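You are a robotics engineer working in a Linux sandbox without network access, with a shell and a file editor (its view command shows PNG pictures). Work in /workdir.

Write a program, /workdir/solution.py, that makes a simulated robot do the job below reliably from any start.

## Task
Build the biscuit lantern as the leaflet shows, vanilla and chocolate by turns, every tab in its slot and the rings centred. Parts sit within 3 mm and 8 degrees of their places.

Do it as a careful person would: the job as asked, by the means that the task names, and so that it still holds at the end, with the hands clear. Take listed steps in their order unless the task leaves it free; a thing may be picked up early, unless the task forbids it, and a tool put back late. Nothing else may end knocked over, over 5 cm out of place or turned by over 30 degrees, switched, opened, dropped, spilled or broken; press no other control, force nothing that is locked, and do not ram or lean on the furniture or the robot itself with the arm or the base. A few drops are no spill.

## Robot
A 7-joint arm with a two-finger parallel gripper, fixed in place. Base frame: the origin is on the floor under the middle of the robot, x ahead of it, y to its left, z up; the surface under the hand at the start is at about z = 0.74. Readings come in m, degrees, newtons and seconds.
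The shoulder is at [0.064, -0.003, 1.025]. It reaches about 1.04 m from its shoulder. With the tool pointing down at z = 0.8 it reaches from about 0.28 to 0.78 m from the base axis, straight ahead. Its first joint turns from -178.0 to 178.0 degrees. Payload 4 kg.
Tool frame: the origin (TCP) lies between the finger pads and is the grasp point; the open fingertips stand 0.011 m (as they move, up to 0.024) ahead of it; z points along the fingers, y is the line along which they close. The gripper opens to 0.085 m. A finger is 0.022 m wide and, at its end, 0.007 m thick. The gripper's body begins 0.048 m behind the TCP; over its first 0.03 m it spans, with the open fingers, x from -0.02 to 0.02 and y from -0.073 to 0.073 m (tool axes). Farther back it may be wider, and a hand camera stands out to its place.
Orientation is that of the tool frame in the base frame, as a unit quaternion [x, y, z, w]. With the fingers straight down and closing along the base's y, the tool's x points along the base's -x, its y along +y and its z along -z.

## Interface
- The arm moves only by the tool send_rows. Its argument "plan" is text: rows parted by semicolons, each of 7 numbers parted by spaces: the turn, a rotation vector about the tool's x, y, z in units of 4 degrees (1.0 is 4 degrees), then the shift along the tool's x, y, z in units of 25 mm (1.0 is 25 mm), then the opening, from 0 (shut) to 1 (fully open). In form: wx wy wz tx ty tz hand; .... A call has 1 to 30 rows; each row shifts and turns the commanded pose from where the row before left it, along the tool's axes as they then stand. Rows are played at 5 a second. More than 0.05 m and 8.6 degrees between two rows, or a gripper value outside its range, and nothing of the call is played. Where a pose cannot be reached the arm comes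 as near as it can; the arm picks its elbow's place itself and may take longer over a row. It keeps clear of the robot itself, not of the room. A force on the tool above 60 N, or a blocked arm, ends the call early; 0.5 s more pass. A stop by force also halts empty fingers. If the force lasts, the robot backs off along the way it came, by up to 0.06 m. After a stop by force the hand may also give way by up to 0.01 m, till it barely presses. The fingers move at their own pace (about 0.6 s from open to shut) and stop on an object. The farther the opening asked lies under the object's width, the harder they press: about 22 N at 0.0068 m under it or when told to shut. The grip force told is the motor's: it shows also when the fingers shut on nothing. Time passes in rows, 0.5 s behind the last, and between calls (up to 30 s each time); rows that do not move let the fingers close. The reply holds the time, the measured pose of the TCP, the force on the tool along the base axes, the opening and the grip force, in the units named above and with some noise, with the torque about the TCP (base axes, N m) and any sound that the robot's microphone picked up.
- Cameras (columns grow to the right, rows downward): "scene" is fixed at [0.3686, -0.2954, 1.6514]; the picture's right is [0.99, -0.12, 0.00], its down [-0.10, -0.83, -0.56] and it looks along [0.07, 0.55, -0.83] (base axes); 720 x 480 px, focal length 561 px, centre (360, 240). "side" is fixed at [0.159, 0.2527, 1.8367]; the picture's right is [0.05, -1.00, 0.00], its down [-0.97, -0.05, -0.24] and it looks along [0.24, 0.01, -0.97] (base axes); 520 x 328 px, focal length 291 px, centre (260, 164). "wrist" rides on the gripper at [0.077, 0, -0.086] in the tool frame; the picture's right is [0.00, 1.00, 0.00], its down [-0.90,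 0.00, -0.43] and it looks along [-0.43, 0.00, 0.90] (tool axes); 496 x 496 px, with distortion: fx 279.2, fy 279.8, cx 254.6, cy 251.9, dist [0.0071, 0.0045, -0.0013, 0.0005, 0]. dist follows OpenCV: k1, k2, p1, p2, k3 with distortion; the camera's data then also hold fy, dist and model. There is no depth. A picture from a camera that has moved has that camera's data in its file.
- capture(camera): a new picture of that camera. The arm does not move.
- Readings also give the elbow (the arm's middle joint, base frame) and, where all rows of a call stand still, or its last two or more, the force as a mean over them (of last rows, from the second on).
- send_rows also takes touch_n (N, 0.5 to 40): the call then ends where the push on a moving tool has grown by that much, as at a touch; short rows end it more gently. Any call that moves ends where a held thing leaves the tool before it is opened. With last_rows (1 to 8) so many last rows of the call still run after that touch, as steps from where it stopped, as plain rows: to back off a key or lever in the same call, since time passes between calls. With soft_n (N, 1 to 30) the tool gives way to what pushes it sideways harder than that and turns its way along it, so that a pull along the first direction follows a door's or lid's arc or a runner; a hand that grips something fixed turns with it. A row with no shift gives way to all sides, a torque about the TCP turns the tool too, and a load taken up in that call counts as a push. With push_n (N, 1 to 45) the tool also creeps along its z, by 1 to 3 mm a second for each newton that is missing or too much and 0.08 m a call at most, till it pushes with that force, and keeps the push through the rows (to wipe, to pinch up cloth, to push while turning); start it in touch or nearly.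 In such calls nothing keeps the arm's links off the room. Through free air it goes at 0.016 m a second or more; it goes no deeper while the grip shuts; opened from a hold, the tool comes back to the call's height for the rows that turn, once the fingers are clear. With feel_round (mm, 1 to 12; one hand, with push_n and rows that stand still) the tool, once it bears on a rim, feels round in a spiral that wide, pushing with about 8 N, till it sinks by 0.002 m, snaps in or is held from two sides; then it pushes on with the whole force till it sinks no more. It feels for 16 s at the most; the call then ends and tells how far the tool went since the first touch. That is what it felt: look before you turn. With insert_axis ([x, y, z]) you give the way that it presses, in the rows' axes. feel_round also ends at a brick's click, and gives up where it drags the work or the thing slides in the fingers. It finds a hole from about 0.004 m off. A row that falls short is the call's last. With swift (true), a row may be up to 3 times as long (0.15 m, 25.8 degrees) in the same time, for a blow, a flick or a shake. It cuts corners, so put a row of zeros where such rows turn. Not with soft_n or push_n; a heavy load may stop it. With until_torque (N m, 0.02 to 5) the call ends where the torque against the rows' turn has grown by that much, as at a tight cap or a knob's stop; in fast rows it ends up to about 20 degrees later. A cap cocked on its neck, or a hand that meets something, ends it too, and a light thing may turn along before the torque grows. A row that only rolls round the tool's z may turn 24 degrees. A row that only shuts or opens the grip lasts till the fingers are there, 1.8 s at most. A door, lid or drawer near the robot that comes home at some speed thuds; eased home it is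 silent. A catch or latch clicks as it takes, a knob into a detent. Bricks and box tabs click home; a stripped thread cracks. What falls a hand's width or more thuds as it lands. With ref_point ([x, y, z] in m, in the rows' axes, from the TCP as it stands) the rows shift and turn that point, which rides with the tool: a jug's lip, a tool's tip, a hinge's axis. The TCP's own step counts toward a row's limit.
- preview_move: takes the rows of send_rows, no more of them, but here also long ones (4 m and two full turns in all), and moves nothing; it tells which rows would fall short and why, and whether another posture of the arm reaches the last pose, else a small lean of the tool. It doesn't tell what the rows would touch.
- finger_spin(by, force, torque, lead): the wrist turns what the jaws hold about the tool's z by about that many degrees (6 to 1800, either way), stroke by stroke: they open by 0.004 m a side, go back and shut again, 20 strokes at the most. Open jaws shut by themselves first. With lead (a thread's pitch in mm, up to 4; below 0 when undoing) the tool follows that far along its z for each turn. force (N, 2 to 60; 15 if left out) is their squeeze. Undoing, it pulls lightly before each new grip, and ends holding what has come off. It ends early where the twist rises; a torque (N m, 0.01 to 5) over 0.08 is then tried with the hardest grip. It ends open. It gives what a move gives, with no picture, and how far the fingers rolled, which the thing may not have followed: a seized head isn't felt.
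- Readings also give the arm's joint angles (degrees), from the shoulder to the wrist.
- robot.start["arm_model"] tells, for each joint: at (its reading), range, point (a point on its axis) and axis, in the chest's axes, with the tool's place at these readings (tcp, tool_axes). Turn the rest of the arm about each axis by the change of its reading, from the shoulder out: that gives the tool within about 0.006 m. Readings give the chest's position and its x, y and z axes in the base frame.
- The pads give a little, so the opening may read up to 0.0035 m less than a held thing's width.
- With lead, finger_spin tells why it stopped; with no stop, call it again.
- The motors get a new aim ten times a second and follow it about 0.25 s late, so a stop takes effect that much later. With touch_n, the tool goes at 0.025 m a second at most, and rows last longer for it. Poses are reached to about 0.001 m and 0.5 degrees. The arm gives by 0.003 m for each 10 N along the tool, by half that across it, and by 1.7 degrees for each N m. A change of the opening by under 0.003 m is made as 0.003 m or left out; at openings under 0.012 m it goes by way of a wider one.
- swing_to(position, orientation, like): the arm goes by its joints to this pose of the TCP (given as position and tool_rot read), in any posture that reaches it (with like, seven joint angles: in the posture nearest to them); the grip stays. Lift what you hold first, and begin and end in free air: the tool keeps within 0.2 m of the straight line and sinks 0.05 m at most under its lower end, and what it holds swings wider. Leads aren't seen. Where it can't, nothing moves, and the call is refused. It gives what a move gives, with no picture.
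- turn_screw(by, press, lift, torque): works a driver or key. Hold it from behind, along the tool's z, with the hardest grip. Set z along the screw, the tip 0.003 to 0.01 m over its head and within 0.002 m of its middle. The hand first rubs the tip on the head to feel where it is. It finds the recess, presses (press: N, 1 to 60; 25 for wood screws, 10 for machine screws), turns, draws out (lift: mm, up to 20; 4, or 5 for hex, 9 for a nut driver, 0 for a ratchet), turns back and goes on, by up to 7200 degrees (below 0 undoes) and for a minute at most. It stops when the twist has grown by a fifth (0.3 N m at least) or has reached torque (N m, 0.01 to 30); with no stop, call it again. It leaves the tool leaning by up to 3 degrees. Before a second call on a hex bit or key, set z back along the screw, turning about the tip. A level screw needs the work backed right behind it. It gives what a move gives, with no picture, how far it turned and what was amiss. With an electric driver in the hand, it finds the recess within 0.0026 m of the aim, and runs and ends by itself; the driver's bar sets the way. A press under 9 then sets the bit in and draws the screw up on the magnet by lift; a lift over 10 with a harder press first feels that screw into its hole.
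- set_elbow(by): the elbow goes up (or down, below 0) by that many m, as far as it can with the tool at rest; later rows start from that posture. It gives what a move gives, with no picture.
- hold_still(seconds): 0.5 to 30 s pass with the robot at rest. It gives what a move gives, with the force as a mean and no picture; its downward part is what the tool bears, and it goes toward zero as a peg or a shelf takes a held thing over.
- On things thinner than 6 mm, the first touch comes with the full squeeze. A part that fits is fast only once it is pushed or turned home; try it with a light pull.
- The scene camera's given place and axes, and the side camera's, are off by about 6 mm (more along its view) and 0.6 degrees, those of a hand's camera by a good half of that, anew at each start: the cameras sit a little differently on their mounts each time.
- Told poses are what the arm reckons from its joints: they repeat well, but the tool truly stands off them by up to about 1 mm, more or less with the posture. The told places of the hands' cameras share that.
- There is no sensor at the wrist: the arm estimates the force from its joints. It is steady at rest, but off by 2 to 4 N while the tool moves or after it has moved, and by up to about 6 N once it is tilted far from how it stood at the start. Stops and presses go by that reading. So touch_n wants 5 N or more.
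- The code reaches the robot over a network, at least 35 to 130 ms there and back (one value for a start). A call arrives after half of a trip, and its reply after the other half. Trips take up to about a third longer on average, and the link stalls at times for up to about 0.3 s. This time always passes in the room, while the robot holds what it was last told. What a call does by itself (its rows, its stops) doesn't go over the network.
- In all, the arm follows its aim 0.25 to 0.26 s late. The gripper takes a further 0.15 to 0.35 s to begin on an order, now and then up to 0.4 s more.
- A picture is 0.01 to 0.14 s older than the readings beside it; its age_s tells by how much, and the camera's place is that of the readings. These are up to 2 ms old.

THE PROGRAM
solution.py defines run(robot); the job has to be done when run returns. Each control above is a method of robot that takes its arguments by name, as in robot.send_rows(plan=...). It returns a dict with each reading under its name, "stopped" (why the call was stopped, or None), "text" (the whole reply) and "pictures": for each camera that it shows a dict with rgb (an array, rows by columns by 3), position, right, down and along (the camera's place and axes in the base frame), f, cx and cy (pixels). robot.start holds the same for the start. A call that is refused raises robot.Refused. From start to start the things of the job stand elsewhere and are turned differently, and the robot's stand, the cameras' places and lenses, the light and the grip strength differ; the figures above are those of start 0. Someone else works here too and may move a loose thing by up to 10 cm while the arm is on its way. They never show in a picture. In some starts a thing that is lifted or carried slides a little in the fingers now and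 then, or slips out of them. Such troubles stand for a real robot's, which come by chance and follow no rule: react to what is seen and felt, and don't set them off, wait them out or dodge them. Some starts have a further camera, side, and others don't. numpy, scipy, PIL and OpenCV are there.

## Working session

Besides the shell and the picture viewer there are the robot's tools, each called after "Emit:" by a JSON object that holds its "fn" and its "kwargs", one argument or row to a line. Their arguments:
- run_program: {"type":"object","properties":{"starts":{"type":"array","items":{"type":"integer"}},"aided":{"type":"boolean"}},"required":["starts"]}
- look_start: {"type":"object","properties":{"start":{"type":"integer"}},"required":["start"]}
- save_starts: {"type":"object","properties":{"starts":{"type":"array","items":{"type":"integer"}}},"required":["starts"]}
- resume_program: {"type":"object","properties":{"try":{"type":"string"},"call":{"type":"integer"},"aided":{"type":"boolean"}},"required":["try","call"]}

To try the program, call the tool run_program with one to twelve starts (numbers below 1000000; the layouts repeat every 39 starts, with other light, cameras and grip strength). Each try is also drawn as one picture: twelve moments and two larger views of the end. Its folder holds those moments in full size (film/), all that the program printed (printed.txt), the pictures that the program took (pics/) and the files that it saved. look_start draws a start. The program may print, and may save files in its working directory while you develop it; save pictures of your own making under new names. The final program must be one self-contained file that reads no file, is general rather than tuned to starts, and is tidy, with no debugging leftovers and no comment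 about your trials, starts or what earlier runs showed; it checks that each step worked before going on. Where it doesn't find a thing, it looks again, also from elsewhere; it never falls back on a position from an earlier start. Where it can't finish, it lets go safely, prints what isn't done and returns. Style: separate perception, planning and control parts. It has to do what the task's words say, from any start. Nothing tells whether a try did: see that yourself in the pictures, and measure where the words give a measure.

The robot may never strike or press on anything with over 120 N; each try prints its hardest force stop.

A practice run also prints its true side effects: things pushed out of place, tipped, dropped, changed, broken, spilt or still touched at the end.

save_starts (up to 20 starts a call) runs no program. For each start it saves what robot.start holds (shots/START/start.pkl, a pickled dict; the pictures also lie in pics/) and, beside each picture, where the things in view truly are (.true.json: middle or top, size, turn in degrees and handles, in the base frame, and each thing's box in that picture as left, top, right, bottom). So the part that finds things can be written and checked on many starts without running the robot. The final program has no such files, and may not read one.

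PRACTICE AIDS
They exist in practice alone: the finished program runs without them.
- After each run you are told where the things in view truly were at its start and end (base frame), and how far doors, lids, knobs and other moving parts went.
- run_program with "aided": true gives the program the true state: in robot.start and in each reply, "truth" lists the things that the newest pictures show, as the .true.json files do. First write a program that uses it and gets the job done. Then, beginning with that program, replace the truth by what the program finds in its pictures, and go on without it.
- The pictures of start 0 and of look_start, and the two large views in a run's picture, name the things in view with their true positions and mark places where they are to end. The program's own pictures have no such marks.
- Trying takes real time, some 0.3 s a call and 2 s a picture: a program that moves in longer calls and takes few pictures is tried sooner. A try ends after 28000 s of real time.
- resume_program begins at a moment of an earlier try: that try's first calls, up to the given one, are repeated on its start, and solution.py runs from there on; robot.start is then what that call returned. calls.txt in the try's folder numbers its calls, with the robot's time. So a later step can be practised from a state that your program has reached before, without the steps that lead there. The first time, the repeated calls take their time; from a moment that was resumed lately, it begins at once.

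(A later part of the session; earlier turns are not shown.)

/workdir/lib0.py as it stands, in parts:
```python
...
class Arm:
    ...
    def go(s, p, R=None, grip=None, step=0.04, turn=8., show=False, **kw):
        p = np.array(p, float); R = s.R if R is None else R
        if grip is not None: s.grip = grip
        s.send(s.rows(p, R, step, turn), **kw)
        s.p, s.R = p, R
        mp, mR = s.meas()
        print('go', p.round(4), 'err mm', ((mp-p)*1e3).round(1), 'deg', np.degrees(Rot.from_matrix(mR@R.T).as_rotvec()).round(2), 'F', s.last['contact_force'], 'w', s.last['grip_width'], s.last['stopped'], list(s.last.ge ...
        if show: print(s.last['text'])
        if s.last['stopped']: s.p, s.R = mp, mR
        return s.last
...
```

Emit:
{"fn": "run_program", "kwargs": {
  "starts": [9],
  "aided": true
}}

```text
start 9: the program ran to its end; ended at 43 s after 37 calls; force stops 0; side effects: none; picture: runs/004_start9/film.png
truly, at the start (base frame, m): vanilla window biscuit middle [0.616, 0.279, 0.799], turned -45.0 degrees; chocolate leaf biscuit middle [0.521, 0.183, 0.775], turned -45.0 degrees; chocolate window biscuit middle [0.571, 0.233, 0.799], turned -45.0 degrees; vanilla leaf biscuit middle [0.479, 0.141, 0.775], turned -45.0 degrees; vanilla window biscuit middle [0.677, 0.219, 0.799], turned -45.0 degrees; chocolate leaf biscuit middle [0.582, 0.123, 0.775], turned -45.0 degrees; chocolate window biscuit middle [0.631, 0.173, 0.799], turned -45.0 degrees; vanilla leaf biscuit middle [0.539, 0.081, 0.775], turned -45.0 degrees; vanilla window biscuit middle [0.737, 0.159, 0.799], turned -45.0 degrees; chocolate leaf biscuit middle [0.642, 0.064, 0.775], turned -45.0 degrees; chocolate window biscuit middle [0.691,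 0.113, 0.799], turned -45.0 degrees; vanilla leaf biscuit middle [0.6, 0.021, 0.775], turned -45.0 degrees; battery candle middle [0.434, 0.128, 0.774], turned 71.0 degrees; roof biscuit middle [0.151, 0.415, 0.757], turned -75.0 degrees; largest ring biscuit middle [0.286, 0.569, 0.755], turned -81.0 degrees; large ring biscuit middle [0.214, 0.669, 0.755], turned -143.0 degrees
truly, at the end (base frame, m): vanilla window biscuit middle [0.616, 0.279, 0.799], turned -45.0 degrees; chocolate leaf biscuit middle [0.521, 0.183, 0.775], turned -45.0 degrees; chocolate window biscuit middle [0.571, 0.233, 0.799], turned -45.0 degrees; vanilla leaf biscuit middle [0.479, 0.141, 0.775], turned -45.0 degrees; vanilla window biscuit middle [0.677, 0.219, 0.799], turned -45.0 degrees; chocolate leaf biscuit middle [0.582, 0.123, 0.775], turned -45.0 degrees; chocolate window biscuit middle [0.631, 0.173, 0.799], turned -45.0 degrees; vanilla leaf biscuit middle [0.539, 0.081, 0.775], turned -45.0 degrees; vanilla window biscuit middle [0.737, 0.159, 0.799], turned -45.0 degrees; chocolate leaf biscuit middle [0.642, 0.064, 0.775], turned -45.0 degrees; chocolate window biscuit middle [0.691, 0.113, 0.799], turned -45.0 degrees; vanilla leaf biscuit middle [0.6, 0.021, 0.775], turned -45.0 degrees; battery candle middle [0.434, 0.128, 0.774], turned 71.0 degrees; roof biscuit middle [0.151, 0.415, 0.757], turned -75.0 degrees; largest ring biscuit middle [0.286, 0.569, 0.755], turned -81.0 degrees; large ring biscuit middle [0.214, 0.669, 0.755], turned -143.0 degrees
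29.7, 68.1, 175.3]
go [0.5788 0.4433 0.9181] err mm [-1.6  0.8  0.3] deg [ 0.02 -0.12  0.01] F [1.4, 0.6, 0.0] w 0.0853 None [] [22.1, 48.6, -36.2, 67.9, 31.3, 52.7, 170.1]
go [0.4279 0.5745 0.9181] err mm [ 0.2 -0.5 -0.6] deg [ 0.13 -0.08  0.03] F [1.3, -0.2, 0.1] w 0.0853 None [] [43.4, 47.7, -32.0, 67.9, 34.7, 53.8, 149.6]
go [0.487  0.49   0.8748] err mm [0.  0.1 0.4] deg [ 0.32 -0.01  0.21] F [0.7, 1.1, 0.4] w 0.0853 None [] [31.0, 46.9, -33.0, 79.6, 35.9, 43.4, 155.0]
go [0.36 0.3  1.  ] err mm [0.1 0.5 0.4] deg [0.11 0.04 0.18] F [-0.4, 0.4, -0.3] w 0.0853 None [] [14.9, 24.0, -43.2, 92.0, 17.0, 70.8, 163.9]
go [0.428  0.353  0.8232] err mm [ 0.  -0.5  0.9] deg [-0.13 -0.15  0.02] F [0.0, 0.8, 0.7] w 0.0853 None [] [31.4, 63.3, -33.1, 56.2, 25.2, 92.9, 165.4]
go [0.174  0.438  0.8232] err mm [0.1 0.6 0.1] deg [-0.13 -0.15  0.02] F [-0.9, 0.4, 1.0] w 0.0853 None [] [50.0, 56.4, -37.2, 76.4, 16.8, 77.5, 138.9]
go [0.183  0.613  0.8692] err mm [ -0.8 -16.2  -4.9] deg [-0.14  0.09 -0.12] F [-0.3, 0.0, 0.2] w 0.0853 None [] [71.5, 79.5, -33.3, 4.8, 19.0, 118.5, 146.5]
go [0.36 0.3  1.  ] err mm [ -1.8 -17.   -4.5] deg [ 0.26 -0.02 -0.08] F [1.1, 0.9, -0.2] w 0.0853 None [] [12.7, 22.0, -42.5, 95.3, 15.7, 68.7, 166.0]
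go [0.55 0.12 1.  ] err mm [ -2.3 -15.1  -3.6] deg [ 0.    0.   -0.08] F [0.5, 0.3, 0.3] w 0.0853 None [] [-23.7, 50.2, -79.5, 77.1, 49.0, 90.4, 175.1]
go [0.54  0.081 0.85 ] err mm [ -2.1 -16.9  -4.1] deg [ 0.    0.   -0.23] F [2.1, -0.3, 0.0] w 0.0853 None [] [-29.6, 59.8, -72.8, 94.2, 59.6, 73.0, 169.6]
go [0.54  0.081 0.93 ] err mm [ -2.  -17.   -4.5] deg [ 0.    0.   -0.23] F [0.1, 0.6, 0.1] w 0.0853 None [] [-30.5, 53.6, -77.3, 88.3, 52.6, 80.9, 174.3]
go [0.631 0.173 0.93 ] err mm [ -1.6 -17.9  -3.9] deg [ 0.    0.   -0.23] F [0.2, 0.2, -0.3] w 0.0853 None [] [-11.5, 64.6, -80.1, 62.3, 63.1, 93.5, 175.4]
go [0.631 0.173 0.88 ] err mm [ -1.6 -16.5  -4.5] deg [ 0.    0.   -0.23] F [1.0, -0.8, 0.1] w 0.0853 None [] [-12.3, 68.4, -78.8, 66.6, 65.8, 88.9, 172.9]
go [0.68 0.04 0.9 ] err mm [-30.9  60.9 -15.9] deg [ 0.11  0.04 -0.08] F [-0.4, -0.1, 0.8] w 0.0853 None [] [-15.3, 83.2, -108.9, 64.1, 92.0, 109.8, 175.3]
go [0.68 0.04 0.86] err mm [-30.8  61.1  24.4] deg [  0.08   0.08 -45.08] F [-0.4, 0.0, 0.9] w 0.0853 None [] [-15.2, 83.2, -108.9, 64.0, 92.0, 109.8, 175.3]
go [0.68 0.04 0.9 ] err mm [-30.5  60.8  24.8] deg [ -0.12  -0.12 -45.39] F [0.6, 0.5, 0.5] w 0.0853 None [] [-16.1, 69.9, -89.8, 60.2, 72.5, 99.7, 89.1]
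26.47186827659607
```

```bash
cd /workdir; ls runs/004_start9 runs/004_start9/pics; cat runs/004_start9/printed.txt | cut -c1-400 | head -60; cat runs/004_start9/calls.txt | cut -c1-200 | head -20
```

```text
runs/004_start9:
calls.txt
cap_001.pkl
cap_002.pkl
cap_003.pkl
cap_004.pkl
cap_005.pkl
cap_006.pkl
cap_007.pkl
cap_008.pkl
cap_009.pkl
cap_010.pkl
cap_011.pkl
cap_012.pkl
cap_013.pkl
cap_014.pkl
cap_015.pkl
cap_016.pkl
cap_017.pkl
cap_018.pkl
film
film.png
pics
printed.txt
solution.py

runs/004_start9/pics:
000_scene.json
000_scene.png
000_side.json
000_side.png
000_wrist.json
000_wrist.png
002_wrist.json
002_wrist.png
004_wrist.json
004_wrist.png
007_wrist.json
007_wrist.png
009_wrist.json
009_wrist.png
011_wrist.json
011_wrist.png
014_wrist.json
014_wrist.png
018_wrist.json
018_wrist.png
020_wrist.json
020_wrist.png
023_wrist.json
023_wrist.png
027_wrist.json
027_wrist.png
029_wrist.json
029_wrist.png
031_wrist.json
031_wrist.png
034_wrist.json
034_wrist.png
036_wrist.json
036_wrist.png
038_wrist.json
038_wrist.png
040_wrist.json
040_wrist.png
043_wrist.json
043_wrist.png
044_scene.json
044_scene.png
/workdir/runs/004_start9 True
go [0.441  0.4371 1.0027] err mm [ 0.1  0.1 -0.4] deg [-0.21  0.13  0.09] F [1.2, -0.5, 0.1] w 0.0853 None [] [37.2, 20.0, -15.4, 102.0, 14.1, 24.8, 167.9]
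clock: 2.2
position: [0.4411, 0.4372, 1.0023]
tool_rot: [-0.397, 0.869, 0.122, 0.268]
contact_force: [1.2, -0.5, 0.1]
wrist_torque: [-0.05, 0.2, -0.02]
grip_width: 0.0853
grasp_force: 0.0
joint angles: [37.2, 20.0, -15.4, 102.0, 14.1, 24.8, 167.9]
elbow: [0.1769, 0.0819, 1.4209]
joints allow a turn about the tool's z of: [360.0, -50.0]
chest position: [0.0001, -0.0001, 1.0247]
chest axes: [[1.0, 0.0, 0.0], [0.0, 1.0, 0.0], [0.0, 0.0, 1.0]]
taken
1.5811021327972412
go [0.4541 0.6047 0.9874] err mm [-0.4  0.  -0.7] deg [-0.19  0.03  0.11] F [0.9, -0.1, -1.1] w 0.0853 None [] [51.7, 48.5, -17.6, 48.0, 18.8, 66.7, 162.9]
go [0.6051 0.4735 0.9874] err mm [-0.7  1.   0.3] deg [ 0.07 -0.23  0.  ] F [0.4, 0.3, 1.1] w 0.0853 None [] [26.8, 51.3, -37.0, 47.9, 29.7, 68.1, 175.3]
go [0.5788 0.4433 0.9181] err mm [-1.6  0.8  0.3] deg [ 0.02 -0.12  0.01] F [1.4, 0.6, 0.0] w 0.0853 None [] [22.1, 48.6, -36.2, 67.9, 31.3, 52.7, 170.1]
go [0.4279 0.5745 0.9181] err mm [ 0.2 -0.5 -0.6] deg [ 0.13 -0.08  0.03] F [1.3, -0.2, 0.1] w 0.0853 None [] [43.4, 47.7, -32.0, 67.9, 34.7, 53.8, 149.6]
go [0.487  0.49   0.8748] err mm [0.  0.1 0.4] deg [ 0.32 -0.01  0.21] F [0.7, 1.1, 0.4] w 0.0853 None [] [31.0, 46.9, -33.0, 79.6, 35.9, 43.4, 155.0]
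go [0.36 0.3  1.  ] err mm [0.1 0.5 0.4] deg [0.11 0.04 0.18] F [-0.4, 0.4, -0.3] w 0.0853 None [] [14.9, 24.0, -43.2, 92.0, 17.0, 70.8, 163.9]
go [0.428  0.353  0.8232] err mm [ 0.  -0.5  0.9] deg [-0.13 -0.15  0.02] F [0.0, 0.8, 0.7] w 0.0853 None [] [31.4, 63.3, -33.1, 56.2, 25.2, 92.9, 165.4]
go [0.174  0.438  0.8232] err mm [0.1 0.6 0.1] deg [-0.13 -0.15  0.02] F [-0.9, 0.4, 1.0] w 0.0853 None [] [50.0, 56.4, -37.2, 76.4, 16.8, 77.5, 138.9]
go [0.183  0.613  0.8692] err mm [ -0.8 -16.2  -4.9] deg [-0.14  0.09 -0.12] F [-0.3, 0.0, 0.2] w 0.0853 None [] [71.5, 79.5, -33.3, 4.8, 19.0, 118.5, 146.5]
go [0.36 0.3  1.  ] err mm [ -1.8 -17.   -4.5] deg [ 0.26 -0.02 -0.08] F [1.1, 0.9, -0.2] w 0.0853 None [] [12.7, 22.0, -42.5, 95.3, 15.7, 68.7, 166.0]
go [0.55 0.12 1.  ] err mm [ -2.3 -15.1  -3.6] deg [ 0.    0.   -0.08] F [0.5, 0.3, 0.3] w 0.0853 None [] [-23.7, 50.2, -79.5, 77.1, 49.0, 90.4, 175.1]
go [0.54  0.081 0.85 ] err mm [ -2.1 -16.9  -4.1] deg [ 0.    0.   -0.23] F [2.1, -0.3, 0.0] w 0.0853 None [] [-29.6, 59.8, -72.8, 94.2, 59.6, 73.0, 169.6]
go [0.54  0.081 0.93 ] err mm [ -2.  -17.   -4.5] deg [ 0.    0.   -0.23] F [0.1, 0.6, 0.1] w 0.0853 None [] [-30.5, 53.6, -77.3, 88.3, 52.6, 80.9, 174.3]
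go [0.631 0.173 0.93 ] err mm [ -1.6 -17.9  -3.9] deg [ 0.    0.   -0.23] F [0.2, 0.2, -0.3] w 0.0853 None [] [-11.5, 64.6, -80.1, 62.3, 63.1, 93.5, 175.4]
go [0.631 0.173 0.88 ] err mm [ -1.6 -16.5  -4.5] deg [ 0.    0.   -0.23] F [1.0, -0.8, 0.1] w 0.0853 None [] [-12.3, 68.4, -78.8, 66.6, 65.8, 88.9, 172.9]
go [0.68 0.04 0.9 ] err mm [-30.9  60.9 -15.9] deg [ 0.11  0.04 -0.08] F [-0.4, -0.1, 0.8] w 0.0853 None [] [-15.3, 83.2, -108.9, 64.1, 92.0, 109.8, 175.3]
go [0.68 0.04 0.86] err mm [-30.8  61.1  24.4] deg [  0.08   0.08 -45.08] F [-0.4, 0.0, 0.9] w 0.0853 None [] [-15.2, 83.2, -108.9, 64.0, 92.0, 109.8, 175.3]
go [0.68 0.04 0.9 ] err mm [-30.5  60.8  24.8] deg [ -0.12  -0.12 -45.39] F [0.6, 0.5, 0.5] w 0.0853 None [] [-16.1, 69.9, -89.8, 60.2, 72.5, 99.7, 89.1]
26.47186827659607
1 2.2 s send_rows
2 2.3 s capture
3 4.0 s send_rows
4 4.1 s capture
5 6.6 s send_rows
6 6.7 s capture
7 8.1 s send_rows
8 8.2 s capture
9 10.8 s send_rows
10 10.9 s capture
11 12.1 s send_rows
12 12.2 s capture
13 15.0 s send_rows
14 17.3 s send_rows
15 17.4 s capture
16 20.2 s send_rows
17 20.3 s capture
18 22.4 s send_rows
19 22.4 s capture
20 25.8 s send_rows
```

```bash
cd /workdir; cat > mont.py <<'E'
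import sys,pickle,cv2,numpy as np,glob
def load(f):
    if f.endswith('.pkl'):
        r=pickle.load(open(f,'rb'))
        p=list(r['pictures'].values())[0] if 'pictures' in r else r
        return p['rgb'][:,:,::-1].copy()
    return cv2.imread(f)
def mont(ims,out,cols=2,scale=1.5,labels=None):
    ims=[cv2.resize(i,None,fx=scale,fy=scale,interpolation=cv2.INTER_CUBIC) for i in ims]
    h=max(i.shape[0] for i in ims);w=max(i.shape[1] for i in ims)
    rows=(len(ims)+cols-1)//cols
    o=np.zeros((rows*h,cols*w,3),np.uint8)
    for k,i in enumerate(ims):
        if labels: cv2.putText(i,str(labels[k]),(4,16),0,0.55,(0,255,0),1,cv2.LINE_AA)
        o[k//cols*h:k//cols*h+i.shape[0],k%cols*w:k%cols*w+i.shape[1]]=i
    cv2.imwrite(out,o)
if __name__=='__main__':
    out,cols,scale=sys.argv[1],int(sys.argv[2]),float(sys.argv[3])
    fs=sys.argv[4:]
    mont([load(f) for f in fs],out,cols,scale,[f.split('/')[-1] for f in fs])
E
d=runs/004_start9; python3 mont.py v/a.png 2 1.7 $d/cap_00{2,3,5,4}.pkl;  python3 mont.py v/b.png 2 1.7 $d/cap_00{1,6,7,8}.pkl; python3 mont.py v/c.png 3 1.1 $d/cap_0{09,10,11,12,13,14,15,16,17}.pkl; python3 -c "
import pickle
for i in (7,8,9,11,15,18):
    r=pickle.load(open('$d/cap_%03d.pkl'%i,'rb')); print(i,r.keys(),[t['name'] for t in r['truth']])
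print(r['truth'][0])
"
```

```text
7 dict_keys(['stopped', 'text', 'taken', 'truth', 'pictures']) ['vanilla window biscuit', 'chocolate leaf biscuit', 'chocolate window biscuit', 'vanilla leaf biscuit', 'vanilla window biscuit', 'chocolate leaf biscuit', 'chocolate window biscuit', 'vanilla leaf biscuit', 'vanilla window biscuit', 'chocolate leaf biscuit', 'chocolate window biscuit', 'vanilla leaf biscuit', 'battery candle', 'roof biscuit', 'largest ring biscuit', 'large ring biscuit']
8 dict_keys(['stopped', 'text', 'taken', 'truth', 'pictures']) ['vanilla window biscuit', 'chocolate leaf biscuit', 'chocolate window biscuit', 'vanilla leaf biscuit', 'vanilla window biscuit', 'chocolate leaf biscuit', 'chocolate window biscuit', 'vanilla leaf biscuit', 'vanilla window biscuit', 'chocolate leaf biscuit', 'chocolate window biscuit', 'vanilla leaf biscuit', 'battery candle', 'roof biscuit', 'largest ring biscuit', 'large ring biscuit']
9 dict_keys(['stopped', 'text', 'taken', 'truth', 'pictures']) ['vanilla window biscuit', 'chocolate leaf biscuit', 'chocolate window biscuit', 'vanilla leaf biscuit', 'vanilla window biscuit', 'chocolate leaf biscuit', 'chocolate window biscuit', 'vanilla leaf biscuit', 'vanilla window biscuit', 'chocolate leaf biscuit', 'chocolate window biscuit', 'vanilla leaf biscuit', 'battery candle', 'roof biscuit', 'largest ring biscuit', 'large ring biscuit']
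11 dict_keys(['stopped', 'text', 'taken', 'truth', 'pictures']) ['vanilla window biscuit', 'chocolate leaf biscuit', 'chocolate window biscuit', 'vanilla leaf biscuit', 'vanilla window biscuit', 'chocolate leaf biscuit', 'chocolate window biscuit', 'vanilla leaf biscuit', 'vanilla window biscuit', 'chocolate leaf biscuit', 'chocolate window biscuit', 'vanilla leaf biscuit', 'battery candle', 'roof biscuit', 'largest ring biscuit', 'large ring biscuit']
15 dict_keys(['stopped', 'text', 'taken', 'truth', 'pictures']) ['vanilla window biscuit', 'chocolate leaf biscuit', 'chocolate window biscuit', 'vanilla leaf biscuit', 'vanilla window biscuit', 'chocolate leaf biscuit', 'chocolate window biscuit', 'vanilla leaf biscuit', 'vanilla window biscuit', 'chocolate leaf biscuit', 'chocolate window biscuit', 'vanilla leaf biscuit', 'battery candle', 'roof biscuit', 'largest ring biscuit', 'large ring biscuit']
18 dict_keys(['stopped', 'text', 'taken', 'truth', 'pictures']) ['vanilla window biscuit', 'chocolate leaf biscuit', 'chocolate window biscuit', 'vanilla leaf biscuit', 'vanilla window biscuit', 'chocolate leaf biscuit', 'chocolate window biscuit', 'vanilla leaf biscuit', 'vanilla window biscuit', 'chocolate leaf biscuit', 'chocolate window biscuit', 'vanilla leaf biscuit', 'battery candle', 'roof biscuit', 'largest ring biscuit', 'large ring biscuit']
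{'name': 'vanilla window biscuit', 'centre': [0.616, 0.279, 0.799], 'size': [0.048, 0.007, 0.097], 'yaw': -45.0, 'tilt': 0, 'foot_top_z': [0.751, 0.848]}
```

View /workdir/v/a.png

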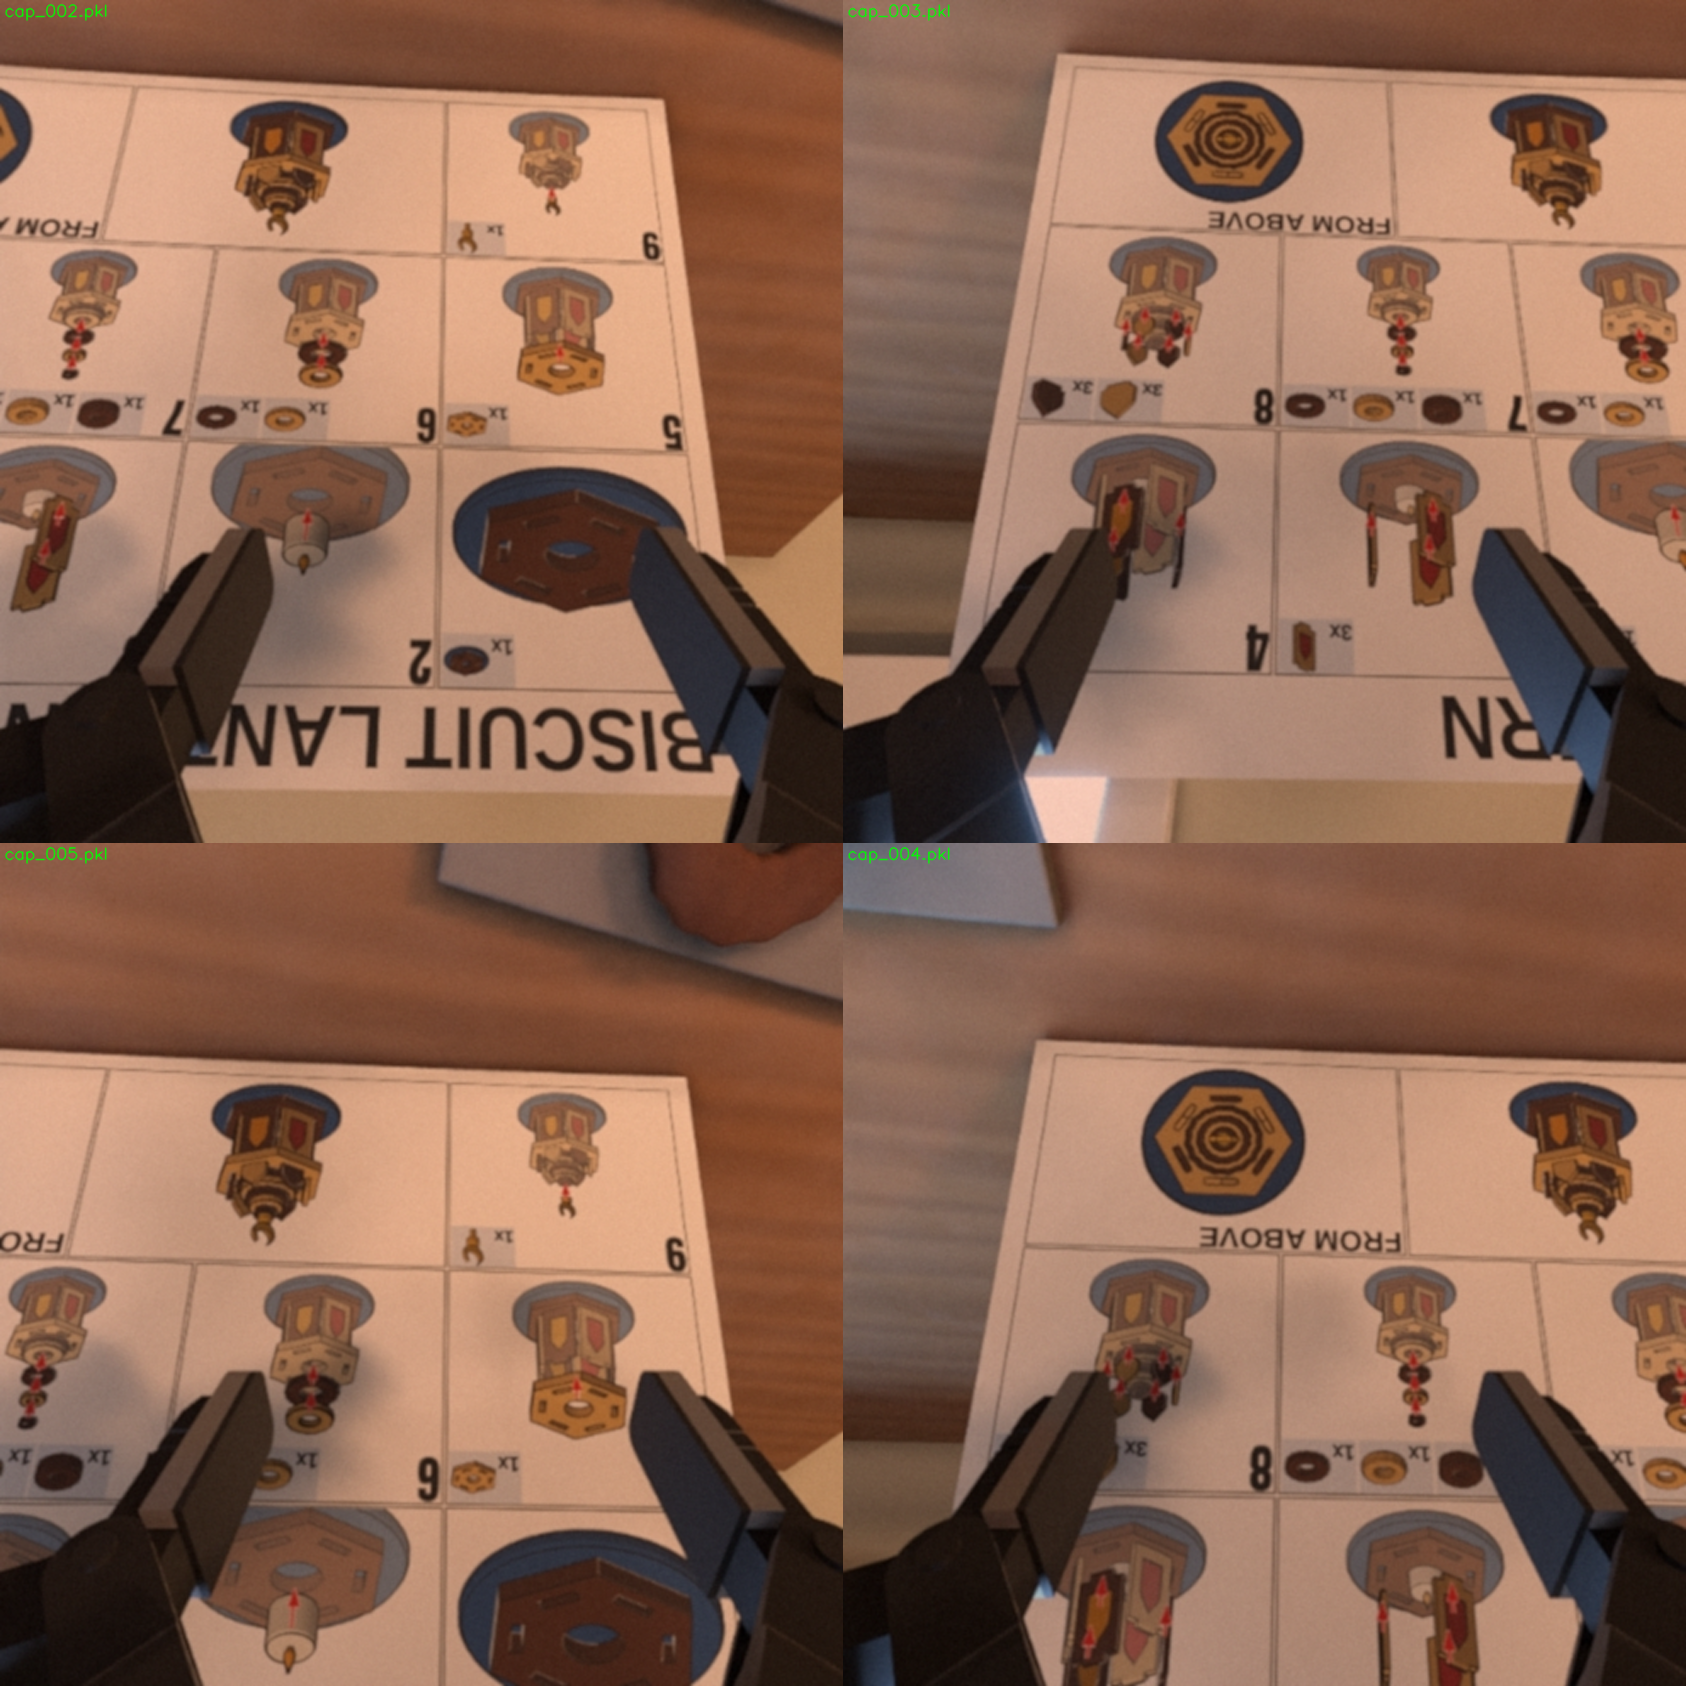

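View /workdir/v/b.png

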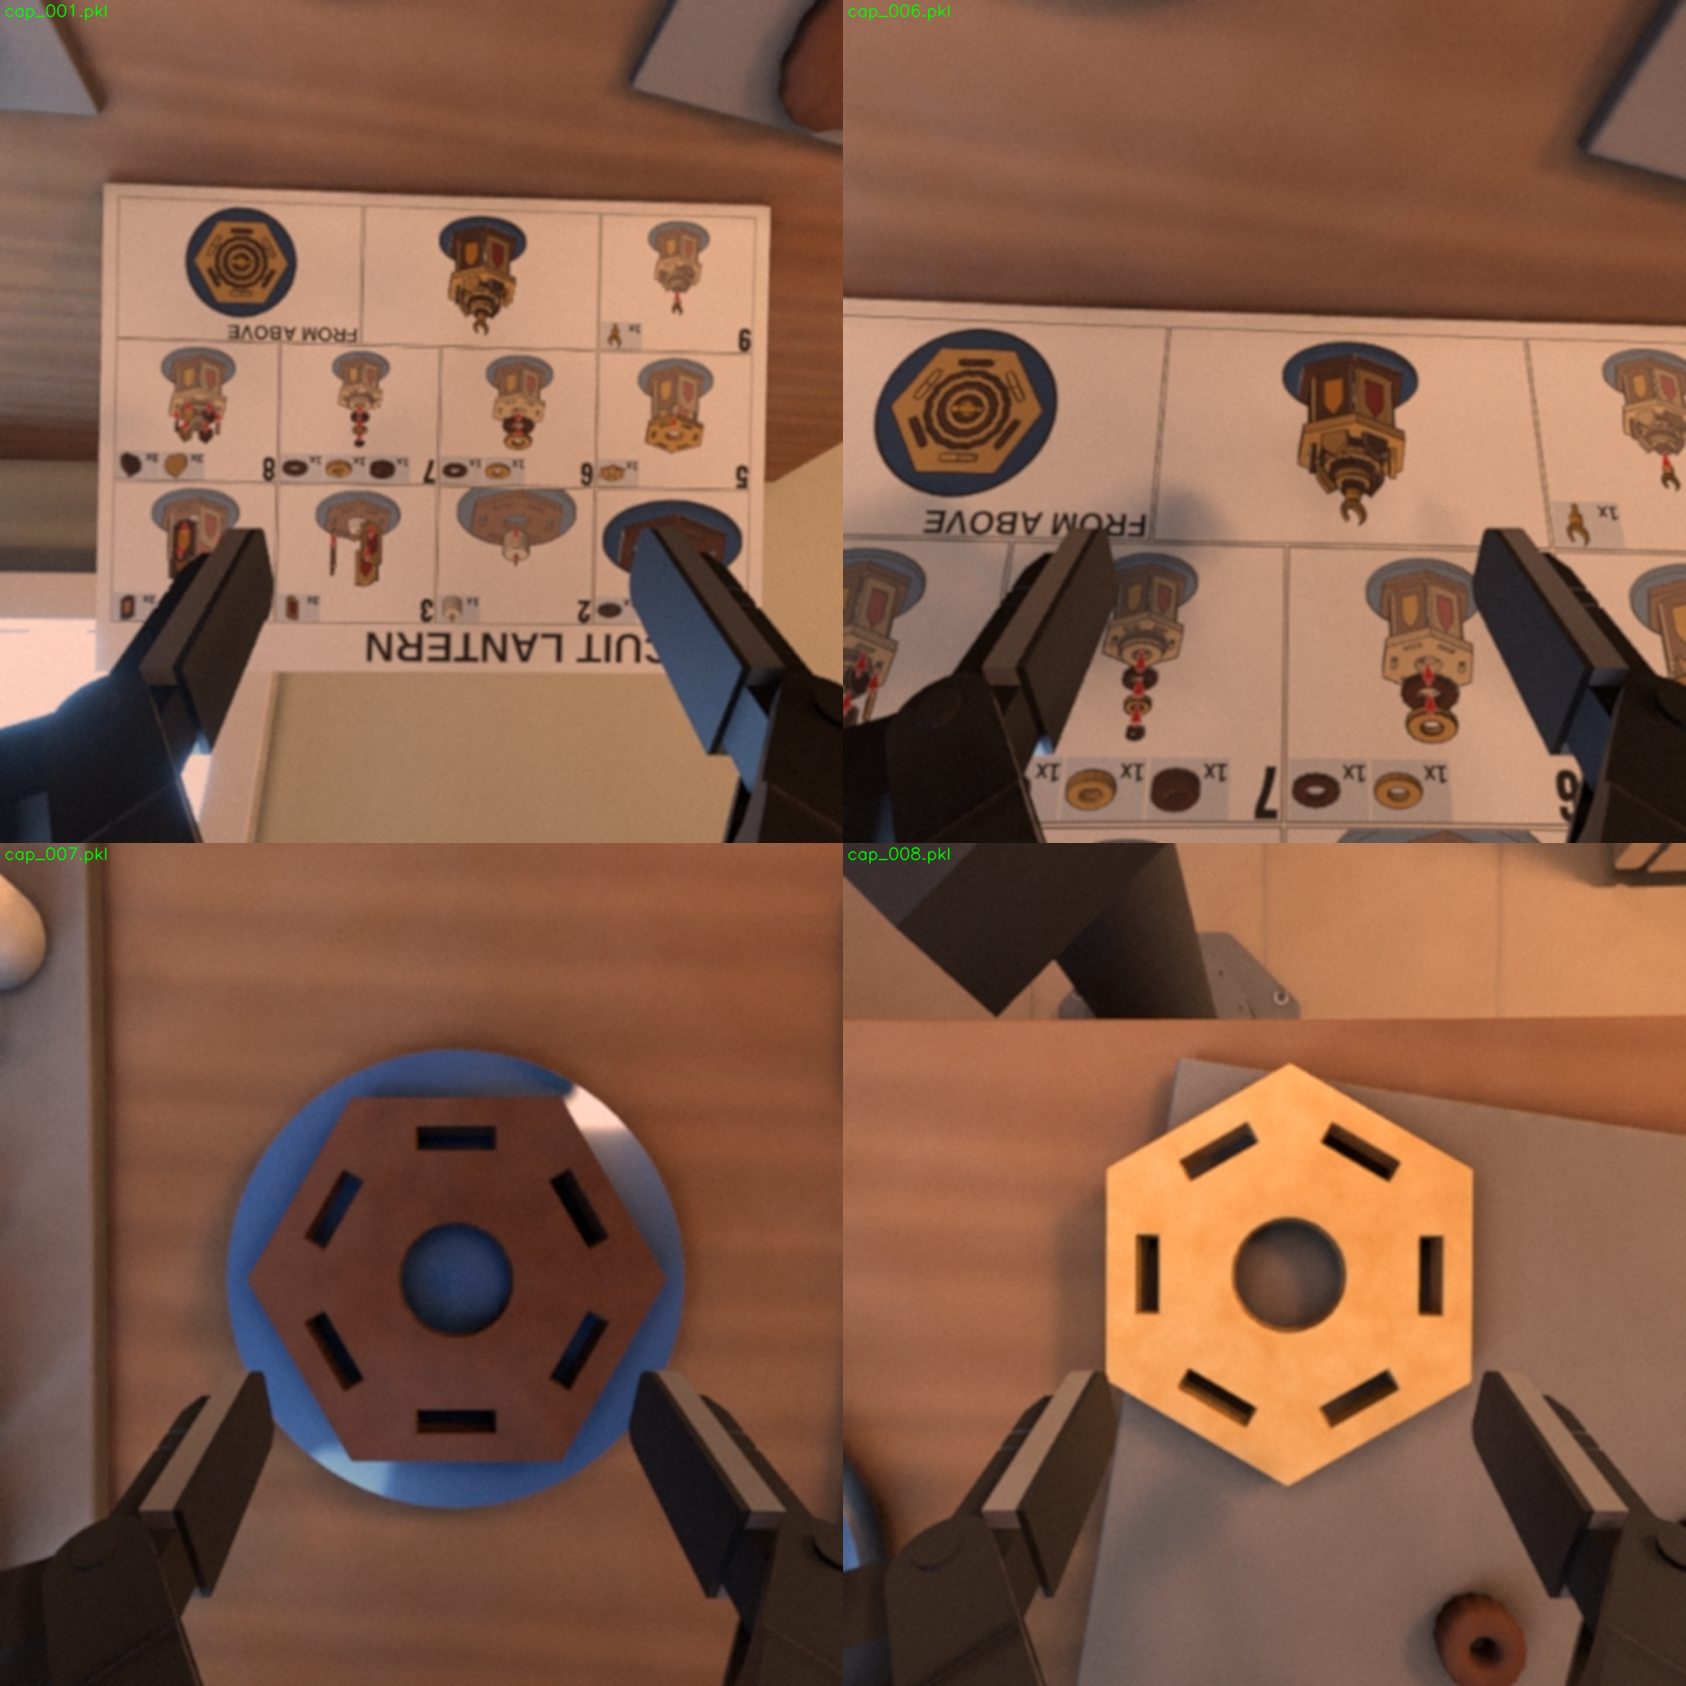

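View /workdir/v/c.png

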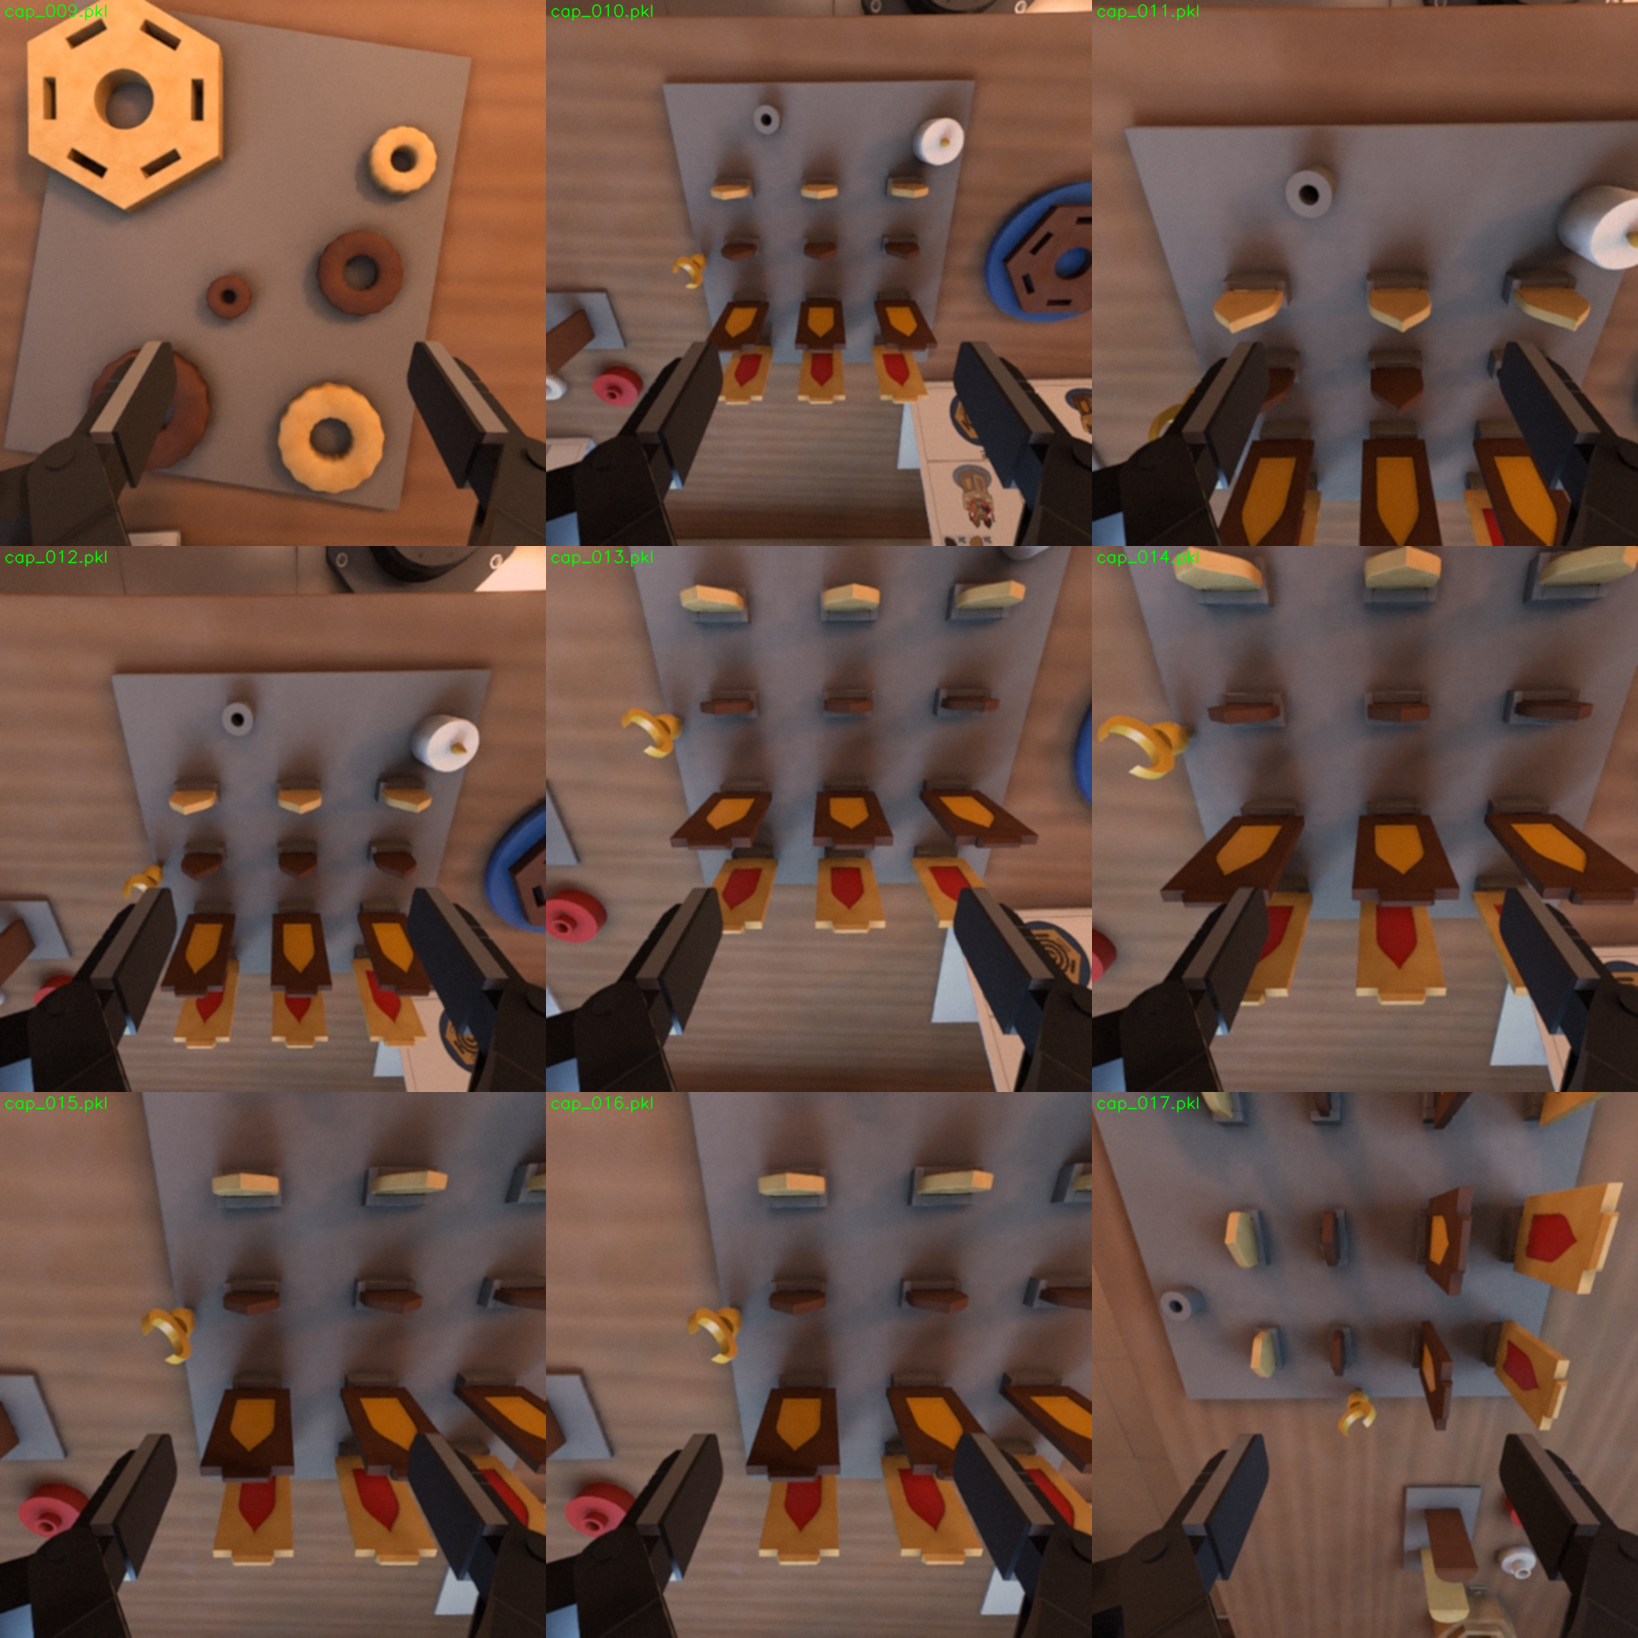

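```bash
cd /workdir; python3 -c "
from mont import *
d='runs/004_start9/'
def crop(n,x,y,w,h,s):
    im=load(d+'cap_%03d.pkl'%n)[y:y+h,x:x+w][::-1,::-1].astype(np.float32)
    im=cv2.resize(im,None,fx=s,fy=s,interpolation=cv2.INTER_LANCZOS4)
    im=im/np.percentile(im.reshape(-1,3),90,axis=0)*235
    b=cv2.GaussianBlur(im,(0,0),s*1.0)
    return np.clip(im+1.2*(im-b),0,255).astype(np.uint8)
ims=[crop(6,10,185,125,125,5),crop(6,240,190,125,125,5),crop(4,150,235,125,125,5),crop(3,120,125,125,125,5),crop(4,270,380,116,116,5.3),crop(3,125,245,125,125,5)]
mont(ims,'v/a.png',3,1)
"
```

```text
(no output)
```

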